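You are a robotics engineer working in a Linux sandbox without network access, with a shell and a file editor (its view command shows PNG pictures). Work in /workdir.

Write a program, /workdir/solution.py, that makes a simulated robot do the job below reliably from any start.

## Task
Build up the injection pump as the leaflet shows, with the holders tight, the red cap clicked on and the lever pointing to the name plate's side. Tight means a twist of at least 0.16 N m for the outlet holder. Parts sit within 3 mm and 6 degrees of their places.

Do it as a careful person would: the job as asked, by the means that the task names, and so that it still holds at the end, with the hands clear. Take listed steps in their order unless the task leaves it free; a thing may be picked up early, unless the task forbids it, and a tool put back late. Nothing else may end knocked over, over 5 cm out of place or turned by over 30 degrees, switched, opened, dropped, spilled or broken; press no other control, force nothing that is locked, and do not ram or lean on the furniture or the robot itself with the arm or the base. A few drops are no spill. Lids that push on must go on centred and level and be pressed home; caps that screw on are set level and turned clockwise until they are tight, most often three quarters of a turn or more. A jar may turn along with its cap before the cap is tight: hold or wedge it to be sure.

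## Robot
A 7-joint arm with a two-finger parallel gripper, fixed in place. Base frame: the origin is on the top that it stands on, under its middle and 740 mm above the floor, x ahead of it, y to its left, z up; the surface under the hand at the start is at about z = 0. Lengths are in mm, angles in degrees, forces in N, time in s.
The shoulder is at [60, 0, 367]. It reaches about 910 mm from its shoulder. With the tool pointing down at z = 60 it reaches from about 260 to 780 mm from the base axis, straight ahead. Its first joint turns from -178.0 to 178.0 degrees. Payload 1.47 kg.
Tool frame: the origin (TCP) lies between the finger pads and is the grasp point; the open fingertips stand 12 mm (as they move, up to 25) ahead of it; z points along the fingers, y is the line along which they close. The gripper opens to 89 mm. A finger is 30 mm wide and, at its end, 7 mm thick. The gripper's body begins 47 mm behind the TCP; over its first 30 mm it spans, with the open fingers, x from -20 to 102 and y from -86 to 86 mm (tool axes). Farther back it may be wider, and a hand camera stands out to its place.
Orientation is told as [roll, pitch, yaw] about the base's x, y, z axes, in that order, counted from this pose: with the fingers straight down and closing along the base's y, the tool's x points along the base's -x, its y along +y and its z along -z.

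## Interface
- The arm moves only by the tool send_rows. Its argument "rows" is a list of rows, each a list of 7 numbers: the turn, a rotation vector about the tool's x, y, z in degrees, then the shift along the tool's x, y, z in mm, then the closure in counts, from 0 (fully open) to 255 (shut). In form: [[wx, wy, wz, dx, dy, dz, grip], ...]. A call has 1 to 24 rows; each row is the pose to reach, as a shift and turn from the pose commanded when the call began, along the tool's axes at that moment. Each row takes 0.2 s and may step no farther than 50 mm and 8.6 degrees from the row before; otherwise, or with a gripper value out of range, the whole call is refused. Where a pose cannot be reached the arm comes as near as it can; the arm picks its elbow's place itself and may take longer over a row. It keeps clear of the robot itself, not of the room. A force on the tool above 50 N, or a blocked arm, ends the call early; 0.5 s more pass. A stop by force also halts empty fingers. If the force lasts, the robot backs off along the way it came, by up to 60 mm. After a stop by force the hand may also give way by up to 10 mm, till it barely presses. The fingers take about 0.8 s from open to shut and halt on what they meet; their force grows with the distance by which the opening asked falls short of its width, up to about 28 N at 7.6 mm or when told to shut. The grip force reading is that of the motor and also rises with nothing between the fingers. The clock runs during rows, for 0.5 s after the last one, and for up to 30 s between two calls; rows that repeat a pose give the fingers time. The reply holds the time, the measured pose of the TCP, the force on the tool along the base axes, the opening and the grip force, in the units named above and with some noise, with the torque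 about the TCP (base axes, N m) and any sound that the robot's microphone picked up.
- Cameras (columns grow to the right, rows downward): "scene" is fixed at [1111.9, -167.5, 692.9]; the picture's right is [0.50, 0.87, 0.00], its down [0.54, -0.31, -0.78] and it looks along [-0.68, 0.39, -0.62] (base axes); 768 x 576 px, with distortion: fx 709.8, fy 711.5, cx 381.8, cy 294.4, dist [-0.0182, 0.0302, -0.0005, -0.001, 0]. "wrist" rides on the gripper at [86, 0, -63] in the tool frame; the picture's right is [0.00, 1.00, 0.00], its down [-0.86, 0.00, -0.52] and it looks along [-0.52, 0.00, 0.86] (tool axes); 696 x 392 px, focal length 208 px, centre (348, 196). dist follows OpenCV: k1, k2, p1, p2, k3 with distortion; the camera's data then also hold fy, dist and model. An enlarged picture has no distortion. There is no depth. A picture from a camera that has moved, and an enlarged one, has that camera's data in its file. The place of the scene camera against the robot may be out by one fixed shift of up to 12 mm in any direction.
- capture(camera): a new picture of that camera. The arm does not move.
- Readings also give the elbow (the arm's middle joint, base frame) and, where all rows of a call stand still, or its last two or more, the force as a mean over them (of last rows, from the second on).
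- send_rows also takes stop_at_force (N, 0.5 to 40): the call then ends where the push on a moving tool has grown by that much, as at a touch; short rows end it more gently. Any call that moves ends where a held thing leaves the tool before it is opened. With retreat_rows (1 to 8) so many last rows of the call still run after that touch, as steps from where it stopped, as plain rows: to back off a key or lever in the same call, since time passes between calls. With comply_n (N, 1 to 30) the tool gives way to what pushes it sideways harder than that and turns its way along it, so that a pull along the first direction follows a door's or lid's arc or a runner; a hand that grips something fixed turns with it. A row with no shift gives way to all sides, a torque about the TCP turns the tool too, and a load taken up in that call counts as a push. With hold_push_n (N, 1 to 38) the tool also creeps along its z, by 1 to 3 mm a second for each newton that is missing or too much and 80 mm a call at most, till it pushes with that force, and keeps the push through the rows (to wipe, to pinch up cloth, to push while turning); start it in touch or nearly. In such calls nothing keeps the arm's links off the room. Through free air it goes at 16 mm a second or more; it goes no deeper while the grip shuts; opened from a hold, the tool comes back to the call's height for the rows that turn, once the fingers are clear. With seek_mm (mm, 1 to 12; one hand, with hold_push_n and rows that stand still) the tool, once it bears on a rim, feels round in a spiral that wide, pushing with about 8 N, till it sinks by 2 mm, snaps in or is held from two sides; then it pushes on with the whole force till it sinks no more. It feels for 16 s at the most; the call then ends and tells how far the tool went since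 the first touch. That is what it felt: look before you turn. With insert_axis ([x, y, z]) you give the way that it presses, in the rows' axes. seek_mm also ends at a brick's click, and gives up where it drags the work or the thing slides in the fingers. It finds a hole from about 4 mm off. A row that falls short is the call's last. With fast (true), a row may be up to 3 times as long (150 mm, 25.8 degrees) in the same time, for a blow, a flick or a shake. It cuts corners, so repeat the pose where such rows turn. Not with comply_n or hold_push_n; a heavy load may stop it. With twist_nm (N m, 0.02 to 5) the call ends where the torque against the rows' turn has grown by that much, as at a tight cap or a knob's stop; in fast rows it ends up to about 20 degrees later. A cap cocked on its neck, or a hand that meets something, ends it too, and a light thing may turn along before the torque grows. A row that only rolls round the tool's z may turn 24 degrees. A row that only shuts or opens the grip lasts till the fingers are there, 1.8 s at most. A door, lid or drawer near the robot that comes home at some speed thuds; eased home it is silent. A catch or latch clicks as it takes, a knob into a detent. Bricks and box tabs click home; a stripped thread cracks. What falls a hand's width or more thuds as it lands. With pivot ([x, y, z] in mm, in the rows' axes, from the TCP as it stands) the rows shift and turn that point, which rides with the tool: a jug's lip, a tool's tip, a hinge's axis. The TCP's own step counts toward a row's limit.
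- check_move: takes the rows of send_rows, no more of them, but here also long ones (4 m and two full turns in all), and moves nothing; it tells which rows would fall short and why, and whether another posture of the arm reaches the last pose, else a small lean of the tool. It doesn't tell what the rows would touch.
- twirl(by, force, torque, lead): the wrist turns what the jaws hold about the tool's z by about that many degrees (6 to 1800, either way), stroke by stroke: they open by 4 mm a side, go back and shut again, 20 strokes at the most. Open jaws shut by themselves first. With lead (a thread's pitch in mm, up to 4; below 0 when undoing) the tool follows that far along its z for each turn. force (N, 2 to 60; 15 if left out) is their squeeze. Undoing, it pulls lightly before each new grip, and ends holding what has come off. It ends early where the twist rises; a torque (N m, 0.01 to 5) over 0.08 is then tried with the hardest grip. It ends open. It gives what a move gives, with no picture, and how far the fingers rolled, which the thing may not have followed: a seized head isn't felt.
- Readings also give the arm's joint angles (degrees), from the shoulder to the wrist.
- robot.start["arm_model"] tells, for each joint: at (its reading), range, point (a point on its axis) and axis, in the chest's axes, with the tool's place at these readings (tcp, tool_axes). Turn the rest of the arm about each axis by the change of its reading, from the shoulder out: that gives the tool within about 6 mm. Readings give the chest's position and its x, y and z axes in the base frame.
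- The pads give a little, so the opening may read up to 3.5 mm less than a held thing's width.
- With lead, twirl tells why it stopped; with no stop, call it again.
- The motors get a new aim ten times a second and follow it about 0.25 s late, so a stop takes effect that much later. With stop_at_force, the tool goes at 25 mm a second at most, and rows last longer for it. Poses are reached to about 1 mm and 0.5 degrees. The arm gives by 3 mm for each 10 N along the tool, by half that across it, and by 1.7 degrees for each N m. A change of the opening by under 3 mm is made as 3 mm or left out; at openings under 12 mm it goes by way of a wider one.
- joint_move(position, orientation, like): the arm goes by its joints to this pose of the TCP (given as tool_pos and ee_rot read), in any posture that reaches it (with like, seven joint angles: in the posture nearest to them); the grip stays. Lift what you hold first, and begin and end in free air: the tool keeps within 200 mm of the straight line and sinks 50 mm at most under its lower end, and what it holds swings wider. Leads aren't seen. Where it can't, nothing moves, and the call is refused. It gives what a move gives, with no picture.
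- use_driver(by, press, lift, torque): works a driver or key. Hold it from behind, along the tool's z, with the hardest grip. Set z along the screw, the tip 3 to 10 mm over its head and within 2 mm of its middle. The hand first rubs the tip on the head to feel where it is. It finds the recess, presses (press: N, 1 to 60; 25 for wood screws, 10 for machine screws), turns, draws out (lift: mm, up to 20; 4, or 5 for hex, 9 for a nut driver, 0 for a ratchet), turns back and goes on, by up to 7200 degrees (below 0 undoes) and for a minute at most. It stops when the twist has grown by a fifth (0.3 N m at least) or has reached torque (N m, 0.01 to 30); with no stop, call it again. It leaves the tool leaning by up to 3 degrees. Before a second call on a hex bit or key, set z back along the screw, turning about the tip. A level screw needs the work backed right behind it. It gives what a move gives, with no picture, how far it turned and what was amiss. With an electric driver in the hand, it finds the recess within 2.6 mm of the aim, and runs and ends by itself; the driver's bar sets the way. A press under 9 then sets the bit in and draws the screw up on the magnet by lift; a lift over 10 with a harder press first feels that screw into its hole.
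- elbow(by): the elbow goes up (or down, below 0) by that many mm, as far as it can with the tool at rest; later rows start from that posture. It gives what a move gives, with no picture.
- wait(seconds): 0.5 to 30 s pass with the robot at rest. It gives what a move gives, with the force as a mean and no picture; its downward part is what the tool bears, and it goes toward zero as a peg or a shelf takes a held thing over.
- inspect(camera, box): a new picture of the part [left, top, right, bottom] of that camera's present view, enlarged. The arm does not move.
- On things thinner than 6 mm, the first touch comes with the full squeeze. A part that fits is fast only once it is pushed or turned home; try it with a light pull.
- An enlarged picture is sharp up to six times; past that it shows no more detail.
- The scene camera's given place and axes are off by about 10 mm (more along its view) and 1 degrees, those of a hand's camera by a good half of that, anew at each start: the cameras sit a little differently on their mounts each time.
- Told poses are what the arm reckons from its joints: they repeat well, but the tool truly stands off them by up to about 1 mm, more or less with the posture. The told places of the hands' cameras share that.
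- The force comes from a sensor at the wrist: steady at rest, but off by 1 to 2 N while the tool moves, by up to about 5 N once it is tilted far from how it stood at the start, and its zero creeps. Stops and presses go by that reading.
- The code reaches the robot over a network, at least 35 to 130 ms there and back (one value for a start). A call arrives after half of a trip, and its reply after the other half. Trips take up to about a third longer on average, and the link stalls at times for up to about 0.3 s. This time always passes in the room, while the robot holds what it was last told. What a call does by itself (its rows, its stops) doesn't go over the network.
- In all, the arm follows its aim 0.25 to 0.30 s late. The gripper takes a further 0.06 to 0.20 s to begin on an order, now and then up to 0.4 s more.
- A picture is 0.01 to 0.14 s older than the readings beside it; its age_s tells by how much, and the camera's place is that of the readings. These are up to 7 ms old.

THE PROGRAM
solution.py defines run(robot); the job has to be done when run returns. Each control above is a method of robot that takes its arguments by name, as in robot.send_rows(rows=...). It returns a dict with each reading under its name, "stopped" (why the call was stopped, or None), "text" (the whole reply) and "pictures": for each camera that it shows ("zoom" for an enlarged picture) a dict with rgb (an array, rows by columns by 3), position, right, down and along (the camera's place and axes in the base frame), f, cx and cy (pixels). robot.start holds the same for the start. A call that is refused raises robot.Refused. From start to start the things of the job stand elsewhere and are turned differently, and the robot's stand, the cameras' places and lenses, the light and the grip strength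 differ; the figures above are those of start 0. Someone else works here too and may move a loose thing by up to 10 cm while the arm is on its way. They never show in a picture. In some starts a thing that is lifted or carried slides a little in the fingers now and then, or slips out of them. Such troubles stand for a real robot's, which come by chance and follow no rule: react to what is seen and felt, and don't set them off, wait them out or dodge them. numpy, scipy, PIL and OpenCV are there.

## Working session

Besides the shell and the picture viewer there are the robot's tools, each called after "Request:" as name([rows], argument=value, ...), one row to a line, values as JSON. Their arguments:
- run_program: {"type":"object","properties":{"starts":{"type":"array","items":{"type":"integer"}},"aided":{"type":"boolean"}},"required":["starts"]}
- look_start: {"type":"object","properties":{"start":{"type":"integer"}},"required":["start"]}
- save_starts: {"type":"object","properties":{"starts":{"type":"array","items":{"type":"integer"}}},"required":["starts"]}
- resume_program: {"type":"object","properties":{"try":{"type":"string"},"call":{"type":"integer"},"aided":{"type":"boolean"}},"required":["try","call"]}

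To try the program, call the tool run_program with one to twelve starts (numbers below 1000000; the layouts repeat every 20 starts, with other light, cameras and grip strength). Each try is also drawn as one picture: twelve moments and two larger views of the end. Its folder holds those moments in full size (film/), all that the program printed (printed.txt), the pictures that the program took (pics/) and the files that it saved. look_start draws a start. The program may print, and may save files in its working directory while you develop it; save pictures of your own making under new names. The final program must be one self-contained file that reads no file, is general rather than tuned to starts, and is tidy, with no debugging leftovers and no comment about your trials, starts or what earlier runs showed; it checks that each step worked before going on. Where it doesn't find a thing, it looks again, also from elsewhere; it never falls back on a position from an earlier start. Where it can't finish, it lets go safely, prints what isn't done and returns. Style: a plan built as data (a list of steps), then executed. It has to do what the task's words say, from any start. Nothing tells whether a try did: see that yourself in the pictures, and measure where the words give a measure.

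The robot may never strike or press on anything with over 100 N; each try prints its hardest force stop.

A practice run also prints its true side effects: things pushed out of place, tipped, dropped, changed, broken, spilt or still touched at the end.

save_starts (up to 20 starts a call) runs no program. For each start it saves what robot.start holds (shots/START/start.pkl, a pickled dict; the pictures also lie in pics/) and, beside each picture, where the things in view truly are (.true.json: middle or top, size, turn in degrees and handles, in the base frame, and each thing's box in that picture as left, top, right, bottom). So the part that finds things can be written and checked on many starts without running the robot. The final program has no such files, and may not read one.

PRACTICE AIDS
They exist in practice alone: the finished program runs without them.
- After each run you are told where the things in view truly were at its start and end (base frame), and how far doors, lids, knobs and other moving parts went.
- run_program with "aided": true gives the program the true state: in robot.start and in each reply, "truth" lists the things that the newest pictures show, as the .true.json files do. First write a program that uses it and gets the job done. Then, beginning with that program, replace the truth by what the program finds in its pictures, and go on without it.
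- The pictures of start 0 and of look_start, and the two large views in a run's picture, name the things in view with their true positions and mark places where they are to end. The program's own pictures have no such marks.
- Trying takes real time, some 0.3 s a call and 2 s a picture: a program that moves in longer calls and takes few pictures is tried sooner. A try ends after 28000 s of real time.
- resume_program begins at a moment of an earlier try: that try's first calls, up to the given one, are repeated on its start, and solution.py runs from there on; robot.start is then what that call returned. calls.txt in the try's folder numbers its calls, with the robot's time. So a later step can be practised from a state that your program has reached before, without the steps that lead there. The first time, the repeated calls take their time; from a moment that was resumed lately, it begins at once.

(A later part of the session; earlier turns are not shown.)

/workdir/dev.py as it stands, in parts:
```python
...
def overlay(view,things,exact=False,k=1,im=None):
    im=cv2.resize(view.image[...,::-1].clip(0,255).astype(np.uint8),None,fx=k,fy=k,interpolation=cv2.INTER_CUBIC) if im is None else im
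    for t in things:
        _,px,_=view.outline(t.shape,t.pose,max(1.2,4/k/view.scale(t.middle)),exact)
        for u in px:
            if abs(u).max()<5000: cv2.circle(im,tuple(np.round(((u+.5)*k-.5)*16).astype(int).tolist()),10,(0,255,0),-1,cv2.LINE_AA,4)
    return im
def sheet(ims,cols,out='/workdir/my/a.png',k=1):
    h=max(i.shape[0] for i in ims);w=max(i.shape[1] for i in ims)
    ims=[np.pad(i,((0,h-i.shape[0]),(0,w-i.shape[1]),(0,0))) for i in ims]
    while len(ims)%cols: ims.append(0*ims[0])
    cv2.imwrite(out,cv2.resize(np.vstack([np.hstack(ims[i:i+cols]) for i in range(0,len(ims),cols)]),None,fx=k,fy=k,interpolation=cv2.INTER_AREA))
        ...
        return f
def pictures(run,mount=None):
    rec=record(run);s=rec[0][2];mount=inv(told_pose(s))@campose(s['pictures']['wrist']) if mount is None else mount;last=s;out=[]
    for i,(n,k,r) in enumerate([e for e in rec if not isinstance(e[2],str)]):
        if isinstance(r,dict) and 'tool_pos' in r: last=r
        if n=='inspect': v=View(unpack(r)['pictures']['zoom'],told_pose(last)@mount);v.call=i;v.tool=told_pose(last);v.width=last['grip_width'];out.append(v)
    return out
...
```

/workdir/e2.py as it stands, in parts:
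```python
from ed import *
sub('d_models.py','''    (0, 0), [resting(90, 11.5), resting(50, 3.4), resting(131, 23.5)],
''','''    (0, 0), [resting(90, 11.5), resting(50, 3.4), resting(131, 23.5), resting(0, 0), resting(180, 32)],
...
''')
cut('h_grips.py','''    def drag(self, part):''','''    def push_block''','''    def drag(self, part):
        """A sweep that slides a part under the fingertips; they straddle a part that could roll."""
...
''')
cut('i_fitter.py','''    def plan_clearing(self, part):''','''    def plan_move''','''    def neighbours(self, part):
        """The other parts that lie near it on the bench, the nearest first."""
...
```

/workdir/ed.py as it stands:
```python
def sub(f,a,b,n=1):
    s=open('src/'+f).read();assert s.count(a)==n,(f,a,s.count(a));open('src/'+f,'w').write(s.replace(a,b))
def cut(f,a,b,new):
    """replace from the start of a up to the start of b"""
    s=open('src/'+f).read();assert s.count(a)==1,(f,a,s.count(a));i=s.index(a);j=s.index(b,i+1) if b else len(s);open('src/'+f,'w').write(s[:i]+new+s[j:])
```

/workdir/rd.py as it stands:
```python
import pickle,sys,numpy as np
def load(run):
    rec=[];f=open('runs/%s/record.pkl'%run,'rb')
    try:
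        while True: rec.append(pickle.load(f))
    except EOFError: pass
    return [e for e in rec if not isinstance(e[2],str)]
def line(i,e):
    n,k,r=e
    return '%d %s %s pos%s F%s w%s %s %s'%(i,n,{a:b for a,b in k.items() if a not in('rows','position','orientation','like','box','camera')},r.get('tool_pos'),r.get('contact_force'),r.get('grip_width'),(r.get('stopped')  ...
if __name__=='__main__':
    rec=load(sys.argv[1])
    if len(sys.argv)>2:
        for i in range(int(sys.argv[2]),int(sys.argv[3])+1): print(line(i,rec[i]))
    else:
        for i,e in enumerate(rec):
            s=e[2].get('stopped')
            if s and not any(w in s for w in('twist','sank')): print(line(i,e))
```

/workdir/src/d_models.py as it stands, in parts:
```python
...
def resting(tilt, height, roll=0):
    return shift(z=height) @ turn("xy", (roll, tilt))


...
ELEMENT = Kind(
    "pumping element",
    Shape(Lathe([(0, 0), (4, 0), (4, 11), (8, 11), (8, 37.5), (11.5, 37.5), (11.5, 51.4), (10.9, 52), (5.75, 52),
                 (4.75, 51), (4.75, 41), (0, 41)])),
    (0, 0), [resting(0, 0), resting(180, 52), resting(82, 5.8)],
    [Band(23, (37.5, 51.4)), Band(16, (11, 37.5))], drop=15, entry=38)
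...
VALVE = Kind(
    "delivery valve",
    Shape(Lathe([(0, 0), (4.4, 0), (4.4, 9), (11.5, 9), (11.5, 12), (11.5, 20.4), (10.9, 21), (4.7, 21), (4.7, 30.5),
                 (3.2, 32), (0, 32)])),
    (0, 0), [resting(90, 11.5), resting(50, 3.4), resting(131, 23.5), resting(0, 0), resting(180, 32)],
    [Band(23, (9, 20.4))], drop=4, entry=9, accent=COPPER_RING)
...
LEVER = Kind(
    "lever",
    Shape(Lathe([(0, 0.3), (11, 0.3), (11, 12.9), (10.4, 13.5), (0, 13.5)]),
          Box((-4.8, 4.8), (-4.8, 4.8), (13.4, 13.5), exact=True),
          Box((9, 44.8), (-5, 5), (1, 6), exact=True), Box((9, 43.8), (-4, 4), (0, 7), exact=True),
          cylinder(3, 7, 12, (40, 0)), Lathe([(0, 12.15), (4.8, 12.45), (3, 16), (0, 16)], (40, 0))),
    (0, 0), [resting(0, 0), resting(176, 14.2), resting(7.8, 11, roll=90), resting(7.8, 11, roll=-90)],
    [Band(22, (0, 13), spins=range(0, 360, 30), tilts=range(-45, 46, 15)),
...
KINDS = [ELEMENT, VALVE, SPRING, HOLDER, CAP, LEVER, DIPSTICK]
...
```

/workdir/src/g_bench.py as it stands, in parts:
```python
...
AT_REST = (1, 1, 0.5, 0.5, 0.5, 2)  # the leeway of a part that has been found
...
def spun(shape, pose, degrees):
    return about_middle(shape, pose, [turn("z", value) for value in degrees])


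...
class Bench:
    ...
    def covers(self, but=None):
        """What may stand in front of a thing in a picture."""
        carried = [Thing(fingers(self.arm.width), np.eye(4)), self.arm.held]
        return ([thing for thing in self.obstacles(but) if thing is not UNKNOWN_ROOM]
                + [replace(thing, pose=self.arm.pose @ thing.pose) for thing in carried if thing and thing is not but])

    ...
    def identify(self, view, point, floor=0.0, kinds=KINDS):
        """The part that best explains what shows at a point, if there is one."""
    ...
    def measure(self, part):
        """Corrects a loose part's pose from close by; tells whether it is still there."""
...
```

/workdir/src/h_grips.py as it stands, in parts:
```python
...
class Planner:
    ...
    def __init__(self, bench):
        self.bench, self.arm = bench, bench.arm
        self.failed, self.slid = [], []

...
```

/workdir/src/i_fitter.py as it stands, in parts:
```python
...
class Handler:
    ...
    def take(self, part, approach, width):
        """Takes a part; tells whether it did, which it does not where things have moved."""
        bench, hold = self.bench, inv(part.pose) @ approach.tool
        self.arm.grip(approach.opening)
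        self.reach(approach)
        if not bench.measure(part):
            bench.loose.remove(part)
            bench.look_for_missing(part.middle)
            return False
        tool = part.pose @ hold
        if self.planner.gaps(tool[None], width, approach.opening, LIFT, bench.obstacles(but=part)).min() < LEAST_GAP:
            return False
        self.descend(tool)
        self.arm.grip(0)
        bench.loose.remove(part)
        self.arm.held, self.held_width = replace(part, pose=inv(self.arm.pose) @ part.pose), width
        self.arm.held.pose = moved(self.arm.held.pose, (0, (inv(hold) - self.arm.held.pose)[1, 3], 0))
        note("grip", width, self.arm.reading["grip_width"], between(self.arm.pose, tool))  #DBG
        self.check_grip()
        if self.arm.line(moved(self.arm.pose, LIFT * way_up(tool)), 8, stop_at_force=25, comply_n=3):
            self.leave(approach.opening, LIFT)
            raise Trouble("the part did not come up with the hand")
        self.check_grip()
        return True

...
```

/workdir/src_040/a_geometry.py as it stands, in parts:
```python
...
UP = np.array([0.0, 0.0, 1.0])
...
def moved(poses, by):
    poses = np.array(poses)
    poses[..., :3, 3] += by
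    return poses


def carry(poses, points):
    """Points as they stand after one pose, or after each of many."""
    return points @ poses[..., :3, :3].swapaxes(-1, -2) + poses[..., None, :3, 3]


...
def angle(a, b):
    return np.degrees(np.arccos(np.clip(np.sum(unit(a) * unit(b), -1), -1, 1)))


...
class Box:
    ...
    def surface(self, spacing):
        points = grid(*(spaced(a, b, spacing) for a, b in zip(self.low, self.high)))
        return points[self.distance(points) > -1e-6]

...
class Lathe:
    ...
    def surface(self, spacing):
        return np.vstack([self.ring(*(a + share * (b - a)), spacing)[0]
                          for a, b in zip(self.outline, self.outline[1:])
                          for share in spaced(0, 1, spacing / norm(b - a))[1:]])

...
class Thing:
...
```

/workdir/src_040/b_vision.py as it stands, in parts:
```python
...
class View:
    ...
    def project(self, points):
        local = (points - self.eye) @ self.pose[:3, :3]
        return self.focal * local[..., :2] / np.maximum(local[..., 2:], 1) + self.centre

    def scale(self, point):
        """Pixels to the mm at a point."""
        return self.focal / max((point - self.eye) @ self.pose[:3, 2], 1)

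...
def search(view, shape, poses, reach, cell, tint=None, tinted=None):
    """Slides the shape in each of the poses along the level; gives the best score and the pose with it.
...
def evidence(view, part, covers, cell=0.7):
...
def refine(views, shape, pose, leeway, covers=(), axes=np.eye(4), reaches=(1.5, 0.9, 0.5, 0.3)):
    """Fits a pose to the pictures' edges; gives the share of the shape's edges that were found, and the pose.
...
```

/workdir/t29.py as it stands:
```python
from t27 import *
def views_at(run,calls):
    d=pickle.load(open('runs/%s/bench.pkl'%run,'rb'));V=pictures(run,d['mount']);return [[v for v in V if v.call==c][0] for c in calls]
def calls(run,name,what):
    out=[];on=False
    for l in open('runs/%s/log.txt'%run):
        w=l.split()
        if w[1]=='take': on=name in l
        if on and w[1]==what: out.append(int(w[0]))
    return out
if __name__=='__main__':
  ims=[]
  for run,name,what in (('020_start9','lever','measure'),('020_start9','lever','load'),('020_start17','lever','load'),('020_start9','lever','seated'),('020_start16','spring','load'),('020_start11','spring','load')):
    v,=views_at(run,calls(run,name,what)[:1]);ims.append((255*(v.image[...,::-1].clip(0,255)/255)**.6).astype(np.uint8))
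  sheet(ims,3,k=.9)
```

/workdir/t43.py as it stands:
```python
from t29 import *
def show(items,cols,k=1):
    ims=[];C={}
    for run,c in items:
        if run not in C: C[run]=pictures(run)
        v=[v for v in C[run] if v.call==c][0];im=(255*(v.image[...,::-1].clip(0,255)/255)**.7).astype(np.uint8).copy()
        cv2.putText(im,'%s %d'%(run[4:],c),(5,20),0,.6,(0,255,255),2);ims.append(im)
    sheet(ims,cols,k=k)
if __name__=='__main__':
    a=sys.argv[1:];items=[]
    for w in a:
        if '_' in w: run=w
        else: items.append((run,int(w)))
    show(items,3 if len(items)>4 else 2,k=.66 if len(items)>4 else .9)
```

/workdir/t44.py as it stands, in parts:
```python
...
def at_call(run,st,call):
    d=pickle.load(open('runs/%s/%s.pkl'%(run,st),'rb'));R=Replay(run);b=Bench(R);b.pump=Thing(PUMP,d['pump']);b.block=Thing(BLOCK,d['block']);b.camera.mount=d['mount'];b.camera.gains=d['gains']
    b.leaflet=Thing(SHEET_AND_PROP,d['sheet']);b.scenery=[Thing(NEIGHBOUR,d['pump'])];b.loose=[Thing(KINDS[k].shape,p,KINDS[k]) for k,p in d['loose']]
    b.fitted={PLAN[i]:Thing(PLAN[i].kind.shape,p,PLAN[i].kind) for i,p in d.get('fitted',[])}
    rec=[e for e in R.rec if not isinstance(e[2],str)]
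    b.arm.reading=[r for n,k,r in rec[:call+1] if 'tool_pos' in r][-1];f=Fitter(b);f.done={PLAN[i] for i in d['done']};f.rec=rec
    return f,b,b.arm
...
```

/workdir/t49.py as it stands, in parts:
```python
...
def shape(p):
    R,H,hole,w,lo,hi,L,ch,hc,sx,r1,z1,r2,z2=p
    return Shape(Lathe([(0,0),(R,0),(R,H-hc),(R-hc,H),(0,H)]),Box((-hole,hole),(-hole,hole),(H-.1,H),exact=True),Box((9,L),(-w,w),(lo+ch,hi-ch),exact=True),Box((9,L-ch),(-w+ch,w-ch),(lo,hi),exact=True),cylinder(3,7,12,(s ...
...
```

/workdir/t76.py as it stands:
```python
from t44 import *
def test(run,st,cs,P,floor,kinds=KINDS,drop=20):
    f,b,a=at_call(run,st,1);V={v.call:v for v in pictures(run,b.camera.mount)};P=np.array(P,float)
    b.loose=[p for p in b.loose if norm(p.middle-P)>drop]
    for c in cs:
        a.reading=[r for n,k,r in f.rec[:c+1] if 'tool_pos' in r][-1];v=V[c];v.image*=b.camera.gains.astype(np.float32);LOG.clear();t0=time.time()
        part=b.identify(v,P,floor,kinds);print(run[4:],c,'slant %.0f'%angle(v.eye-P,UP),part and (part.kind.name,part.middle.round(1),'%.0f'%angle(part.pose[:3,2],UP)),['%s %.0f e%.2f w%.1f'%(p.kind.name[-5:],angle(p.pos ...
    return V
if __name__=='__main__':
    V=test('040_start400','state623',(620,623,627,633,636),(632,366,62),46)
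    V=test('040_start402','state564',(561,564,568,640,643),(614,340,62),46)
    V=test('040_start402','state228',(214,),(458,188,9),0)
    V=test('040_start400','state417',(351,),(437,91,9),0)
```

```bash
cd /workdir && python - <<'EOF'
s=open('dev.py').read()
s=s.replace("def pictures(run,mount=None):","def pictures(run,mount=None,only=None):").replace("if n=='inspect': v=View","if n=='inspect' and (only is None or i in only): v=View")
open('dev.py','w').write(s)
s=open('t76.py').read().replace("pictures(run,b.camera.mount)","pictures(run,b.camera.mount,cs)").replace("    for c in cs:\n","    for c in cs:\n        if c not in V: continue\n")
open('t76.py','w').write(s)
s=open('t43.py').read().replace("C[run]=pictures(run)","C[run]=pictures(run,only=[c for r,c in items if r==run])")
open('t43.py','w').write(s)
EOF
OMP_NUM_THREADS=1 python t76.py 2>&1 | cut -c1-250; python rd.py 040_start400 612 623 | cut -c1-60
```

```text
start400 620 slant 11 ('delivery valve', array([630.1, 361.2,  62. ]), '0') ['valve 0 e0.90 w10.5', 'valve 180 e0.89 w4.0', 'ement 0 e0.56 w0.4', 'ement 180 e0.54 w0.3'] 4.1
start400 623 slant 31 ('delivery valve', array([630.1, 361.2,  61.9]), '0') ['valve 0 e0.76 w9.8', 'valve 180 e0.66 w1.2', 'valve 50 e0.46 w0.2', 'valve 131 e0.41 w0.1'] 4.3
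start400 627 slant 10 ('delivery valve', array([630.3, 361.1,  61.9]), '0') ['valve 0 e0.90 w24.6', 'valve 180 e0.74 w0.6', 'ement 0 e0.44 w0.1', 'lever 176 e0.44 w0.0'] 4.2
start400 633 slant 11 ('delivery valve', array([630. , 361.2,  62. ]), '0') ['valve 0 e0.91 w11.2', 'valve 180 e0.88 w5.3', 'ement 0 e0.63 w0.6', 'ement 180 e0.64 w0.2'] 4.0
start400 636 slant 31 ('delivery valve', array([630.2, 361.2,  61.9]), '0') ['valve 0 e0.76 w9.8', 'valve 180 e0.69 w1.4', 'valve 50 e0.47 w0.2', 'valve 131 e0.46 w0.1'] 4.2
start402 561 slant 12 ('delivery valve', array([618.3, 336.9,  62. ]), '0') ['valve 0 e0.81 w9.3', 'valve 180 e0.82 w3.7', 'ement 0 e0.56 w0.3', 'lever 0 e0.43 w0.2'] 4.1
start402 564 slant 31 ('delivery valve', array([618.2, 336.7,  62. ]), '0') ['valve 0 e0.71 w6.8', 'valve 180 e0.65 w1.7', 'valve 50 e0.43 w0.2', 'valve 131 e0.42 w0.2'] 4.4
start402 568 slant 14 ('delivery valve', array([618.7, 337.6,  61.9]), '0') ['valve 0 e0.85 w20.5', 'valve 180 e0.80 w2.5', 'valve 131 e0.46 w0.1', 'ement 0 e0.44 w0.1'] 4.2
start402 640 slant 12 ('delivery valve', array([618.1, 337. ,  62. ]), '0') ['valve 0 e0.91 w15.4', 'valve 180 e0.90 w4.4', 'ement 0 e0.51 w0.4', 'valve 131 e0.56 w0.4'] 4.3
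start402 643 slant 30 ('delivery valve', array([618.3, 337.1,  62. ]), '0') ['valve 0 e0.79 w13.7', 'valve 180 e0.75 w2.5', 'valve 131 e0.57 w0.4', 'valve 50 e0.56 w0.2'] 4.2
start402 214 slant 30 ('pumping element', array([458.1, 188.1,   9.4]), '82') ['ement 82 e0.52 w3.7', 'lever 90 e0.49 w0.2', 'lever 90 e0.46 w0.1', 'lever 176 e0.42 w0.1'] 3.9
start400 351 slant 30 ('pumping element', array([437. ,  90.2,   9.4]), '82') ['ement 82 e0.40 w0.1', 'lever 90 e0.41 w0.1', 'lever 90 e0.43 w0.0'] 2.6
612 send_rows {} pos[629.4, 361.6, 165.5] F[0.7, -0.2, 0.1] 
613 send_rows {} pos[629.4, 361.6, 165.5] F[0.7, -0.3, 0.0] 
614 send_rows {} pos[628.3, 362.1, 216.2] F[0.7, -0.1, -0.2]
615 joint_move {} pos[622.9, 298.9, 347.1] F[0.5, -0.1, 0.3]
616 wait {'seconds': 0.5} pos[623.2, 299.1, 346.3] F[0.5, -0
617 inspect {} posNone FNone wNone  
618 joint_move {} pos[634.1, 237.2, 329.5] F[0.7, -0.3, 0.5]
619 wait {'seconds': 0.5} pos[634.3, 236.9, 329.4] F[0.6, 0.
620 inspect {} posNone FNone wNone  
621 joint_move {} pos[650.1, 262.6, 215.5] F[0.7, -0.5, 0.2]
622 wait {'seconds': 0.5} pos[649.8, 263.0, 215.2] F[0.7, -0
623 inspect {} posNone FNone wNone  
```

```bash
cd /workdir && cat > t77.py <<'EOF'
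from t44 import *
ims=[]
for run,st,cs,P,kind in (('040_start400','state417',(351,404),(437,91,9),ELEMENT),('040_start402','state228',(214,367),(458,188,9),ELEMENT),('040_start400','state572',(565,),(173,452,13),VALVE),('040_start401',None,(429,433),None,VALVE)):
    if st is None:
        l=[l for l in open('runs/%s/log.txt'%run) if l.split()[0]=='429'][0];print(l);P=[float(x) for x in l.split('[')[1].split(']')[0].split()];st='bench'
    f,b,a=at_call(run,st,1);V={v.call:v for v in pictures(run,b.camera.mount,cs)};P=np.array(P,float)
    b.loose=[p for p in b.loose if norm(p.middle-P)>20]
    for c in cs:
        a.reading=[r for n,k,r in f.rec[:c+1] if 'tool_pos' in r][-1];v=V[c];v.image*=b.camera.gains.astype(np.float32)
        part=b.identify(v,P,0,[kind])
        if not part: print(c,'none');continue
        s0,_=refine([v],part.shape,part.pose,AT_REST,b.covers())
        s,p=refine([v],part.shape,part.pose,(3,3,.3,6,6,6),b.covers(),reaches=(2.5,2,1.5,.9,.5,.3));q=Thing(part.shape,p,kind)
        print(run,c,'%.2f -> %.2f'%(s0,s),'tilt %.1f'%angle(p[:3,2],UP),'origin z %.1f low %.1f'%(p[2,3],carry(p,part.shape.surface(1.))[:,2].min()),evidence(v,q,b.covers()).edges)
        u=v.project(P).astype(int);k=int(round(12/v.scale(P)));v.image=255*(v.image.clip(0,255)/255)**.7
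        for th in ([],[part],[q]):
            im=np.pad(overlay(v,th,k=k),((400,400),(400,400),(0,0)));ims.append(im[k*u[1]+50:k*u[1]+750,k*u[0]+50:k*u[0]+750])
sheet(ims,6,k=.33)
EOF
OMP_NUM_THREADS=1 python t77.py
```

```text
040_start400 351 0.37 -> 0.29 tilt 78.8 origin z 4.4 low -1.3 0.4211186388017954
040_start400 404 0.58 -> 0.57 tilt 81.6 origin z 5.6 low -0.7 0.5445901882046777
040_start402 214 0.61 -> 0.62 tilt 81.0 origin z 5.3 low -0.8 0.5130340210797889
040_start402 367 0.65 -> 0.64 tilt 80.4 origin z 5.0 low -1.1 0.6268505414682268
040_start400 565 0.54 -> 0.59 tilt 126.4 origin z 22.2 low 0.4 0.7539271167039443
 429 examine delivery valve [538. 261.  13.] 131 -> ('delivery valve', '131', array([ 0.7,  0.6, -0. ]))

040_start401 429 0.46 -> 0.51 tilt 126.7 origin z 22.4 low 0.4 0.6627785817720685
040_start401 433 0.42 -> 0.71 tilt 124.0 origin z 21.5 low 0.6 0.6212742057006804
```

View /workdir/my/a.png

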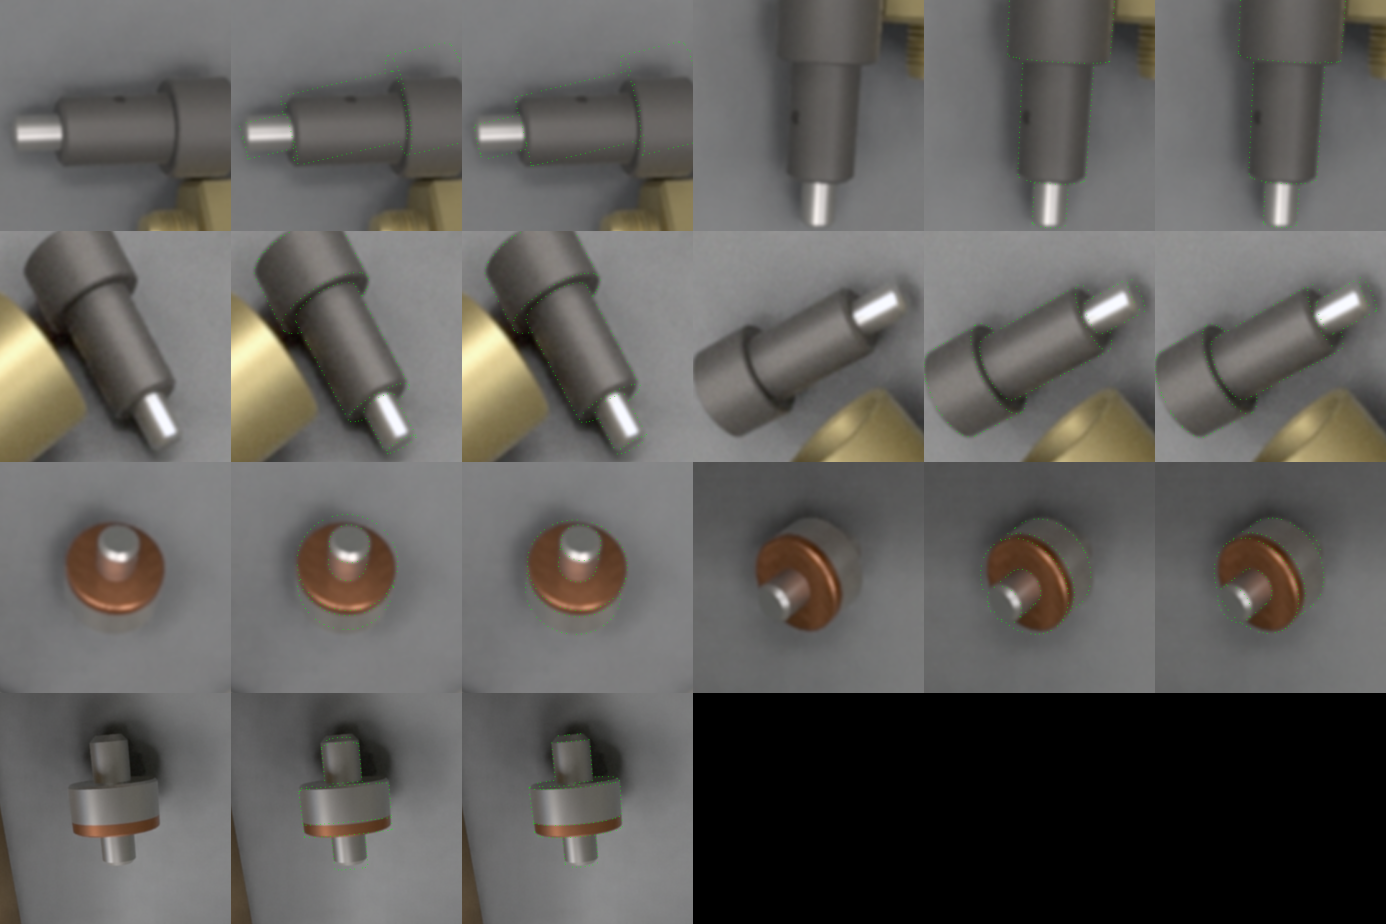

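```bash
cd /workdir && python - <<'EOF'
from ed import *
sub('d_models.py','resting(50, 3.4), resting(131, 23.5)','resting(51.7, 3.4), resting(124, 21)')
sub('d_models.py','resting(82, 5.8)','resting(82.5, 6.5)')
EOF
OMP_NUM_THREADS=1 python t77.py; python - <<'EOF'
from dev import *
for k in KINDS:
    print(k.name,[('%.0f'%angle(r[:3,2],UP),'%.1f'%carry(r,k.shape.surface(1.))[:,2].min()) for r in k.rests])
EOF
```

```text
040_start400 351 0.52 -> 0.57 tilt 80.2 origin z 5.3 low -0.7 0.5038169000964611
040_start400 404 0.53 -> 0.54 tilt 81.9 origin z 6.1 low -0.2 0.5585478721766295
040_start402 214 0.59 -> 0.61 tilt 81.1 origin z 5.8 low -0.4 0.4975448973245653
040_start402 367 0.64 -> 0.64 tilt 80.5 origin z 5.5 low -0.6 0.6111103582343698
040_start400 565 0.63 -> 0.65 tilt 126.0 origin z 21.2 low -0.5 0.7631416706580462
 429 examine delivery valve [538. 261.  13.] 131 -> ('delivery valve', '131', array([ 0.7,  0.6, -0. ]))

040_start401 429 0.62 -> 0.62 tilt 123.2 origin z 20.5 low -0.3 0.6125307088050489
040_start401 433 0.83 -> 0.83 tilt 123.5 origin z 20.6 low -0.3 0.6779434968595436
pumping element [('0', '0.0'), ('180', '0.0'), ('83', '-0.0')]
delivery valve [('90', '0.0'), ('52', '-0.1'), ('124', '0.0'), ('0', '0.0'), ('180', '0.0')]
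delivery spring [('0', '0.7'), ('90', '0.1')]
outlet holder [('97', '-2.0'), ('90', '0.0'), ('0', '0.0')]
red cap [('0', '0.0'), ('180', '0.0'), ('90', '0.0')]
lever [('0', '0.0'), ('176', '-4.8'), ('90', '-0.0'), ('90', '-0.0')]
dipstick [('94', '-0.4'), ('0', '8.0'), ('180', '0.0')]
```

```bash
cd /workdir && grep -h -n "examine lever" runs/03[678]_start308/log.txt runs/040*/log.txt | grep -E "176|'90'" | cut -c1-140 | head -20; grep -l "examine lever.*176" runs/0*/log.txt
```

```text
7:  23 examine lever [479. -26.   9.] 90 -> ('lever', '90', array([-5.3,  3.3,  0. ]))
14:  48 examine lever [459. 114.  10.] 176 -> ('lever', '0', array([ 3.2, -1. , -1.8]))
7:  26 examine lever [479. -26.   9.] 90 -> ('lever', '90', array([-6. ,  2.4, -0. ]))
14:  50 examine lever [459. 114.  10.] 176 -> ('lever', '176', array([ 1.4,  1.5, -4.7]))
71: 256 examine lever [579.  54.   9.] 90 -> ('lever', '90', array([-0.5, -8.6,  0. ]))
78: 281 examine lever [339.  75.   9.] 90 -> ('lever', '90', array([ 0.2, -0.2, -0. ]))
10:  85 examine lever [759. 370.   5.] 176 -> ('lever', '176', array([-12.9,  15.1,  -0. ]))
91: 351 examine lever [439.  91.   9.] 90 -> ('lever', '90', array([ 0.4, -3. ,  0. ]))
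13:  96 examine lever [416. 144.   5.] 176 -> None
runs/026_start138/log.txt
runs/027_start138/log.txt
runs/037_start308/log.txt
runs/038_start308/log.txt
runs/040_start400/log.txt
runs/040_start401/log.txt
```

```bash
cd /workdir && cat > t78.py <<'EOF'
from t44 import *
import sys
run='038_start308';print([l[:120] for l in open('runs/%s/log.txt'%run) if 44<int(l.split()[0])<60])
d=pickle.load(open('runs/%s/bench.pkl'%run,'rb'));V=pictures(run,d['mount'],range(48,58))
for v in V:
  for tilt,h in ((176,14.2),(182.7,14)):
    v2=v;P=np.array([460,115,8.]);pose=resting(tilt,h);pose=moved(pose,(P-Thing(LEVER.shape,pose).middle)*(1,1,0))
    s,pose=search(v,LEVER.shape,spun(LEVER.shape,pose,range(0,360,3)),20,.8)
    _,pose=refine([v],LEVER.shape,pose,(2,2,.3,.5,.5,4),reaches=(2,1.5,1));sh,pose=refine([v],LEVER.shape,pose,AT_REST)
    s2,p2=refine([v],LEVER.shape,pose,(3,3,1,6,6,6),reaches=(2.5,2,1.5,.9,.5,.3))
    print(v.call,tilt,'%.2f %.2f free %.2f'%(s,sh,s2),'x-axis z %.3f'%p2[2,0],p2[2,3].round(1))
EOF
OMP_NUM_THREADS=1 python t78.py
```

```text
['  45 lower  [ 0.56 -0.29  0.33] [-0.1, -0.4, -0.5]\n', "  50 examine lever [459. 114.  10.] 176 -> ('lever', '176', array([ 1.4,  1.5, -4.7]))\n", '  50 flip to 0.9999935295811989\n', '  54 measure 0.93 [-1.06 -0.25 -0.24  0.02  0.22  2.  ]\n']
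50 176 0.76 0.64 free 0.71 x-axis z 0.045 12.9
50 182.7 0.81 0.71 free 0.71 x-axis z 0.046 14.0
54 176 0.00 0.00 free 0.00 x-axis z -0.070 14.2
54 182.7 0.00 0.00 free 0.00 x-axis z 0.047 14.0
```

```bash
cd /workdir && python - <<'EOF'
from ed import *
sub('d_models.py','resting(176, 14.2)','resting(182.7, 14)')
sub('h_grips.py','self.failed, self.slid = [], []','self.failed, self.slid, self.doubted = [], [], []')
sub('i_fitter.py','''        """Takes a part; tells whether it did, which it does not where things have moved."""
''','''        """Takes a part; tells whether it did, which it does not where things have moved.

        A part that keeps being found in one place is gripped even if it lies there in an unknown way.
        """
''')
sub('i_fitter.py','''        if not bench.measure(part):
''','''        if not bench.measure(part) and sum(norm(part.middle - spot) < 15 for spot in self.planner.doubted) < 2:
            self.planner.doubted.append(part.middle)
''')
EOF
sh build.sh; OMP_NUM_THREADS=1 python t65.py 2>&1 | tail -30 | cut -c1-200
```

```text
Still running in the background as job /tmp/bash_jobs.1000/53d02e6aaece (pid 11128).
```

```bash
cd /workdir && cat t65.py; cat /tmp/bash_jobs.1000/53d02e6aaece/stdout
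```

```text
from t44 import *
import sys
f,b,a=at_call('035_start313','state179',179)
P=f.planner;spot=list(b.free_spots())[2];print(spot)
for kind in KINDS:
  if len(sys.argv)>1 and kind.name.split()[-1] not in sys.argv: continue
  step=[s for s in PLAN if s.kind is kind][-1];goal=Goal([b.pump.pose@step.seat],sorted({0,kind.drop/2,kind.drop}),kind.entry+22)
  t0=time.time();print(kind.name,len(holds(kind)),'%.1f'%(time.time()-t0))
  for tilt,r in enumerate(kind.rests):
    pose=turn('z',40)@r;pose=moved(pose,(spot-Thing(kind.shape,pose).middle)*(1,1,0))
    part=Thing(kind.shape,pose,kind);b.loose.append(part);t0=time.time()
    n=0
    for w in {x.width for x in kind.bands}:
        hs=[x for x in holds(kind) if x.width==w];tools=(pose@kind.turns@np.array([x.tool for x in hs])[:,None]).reshape(-1,4,4)
        n+=(P.gaps(tools,w,round(w+5),LIFT,[]).min(0)>1.2).sum()
    m=P.pickup(part,goal);r=None if m else f.plan_relay(part,goal)
    print('   rest',tilt,'free',n,'direct %.1f'%m[0].cost if m else ('relay %.1f to %.0f'%(r[1][0].cost,angle(r[2].poses[0][:3,2],UP)) if r else 'NONE'),'%.1f'%(time.time()-t0),flush=True)
    b.loose.remove(part)
```

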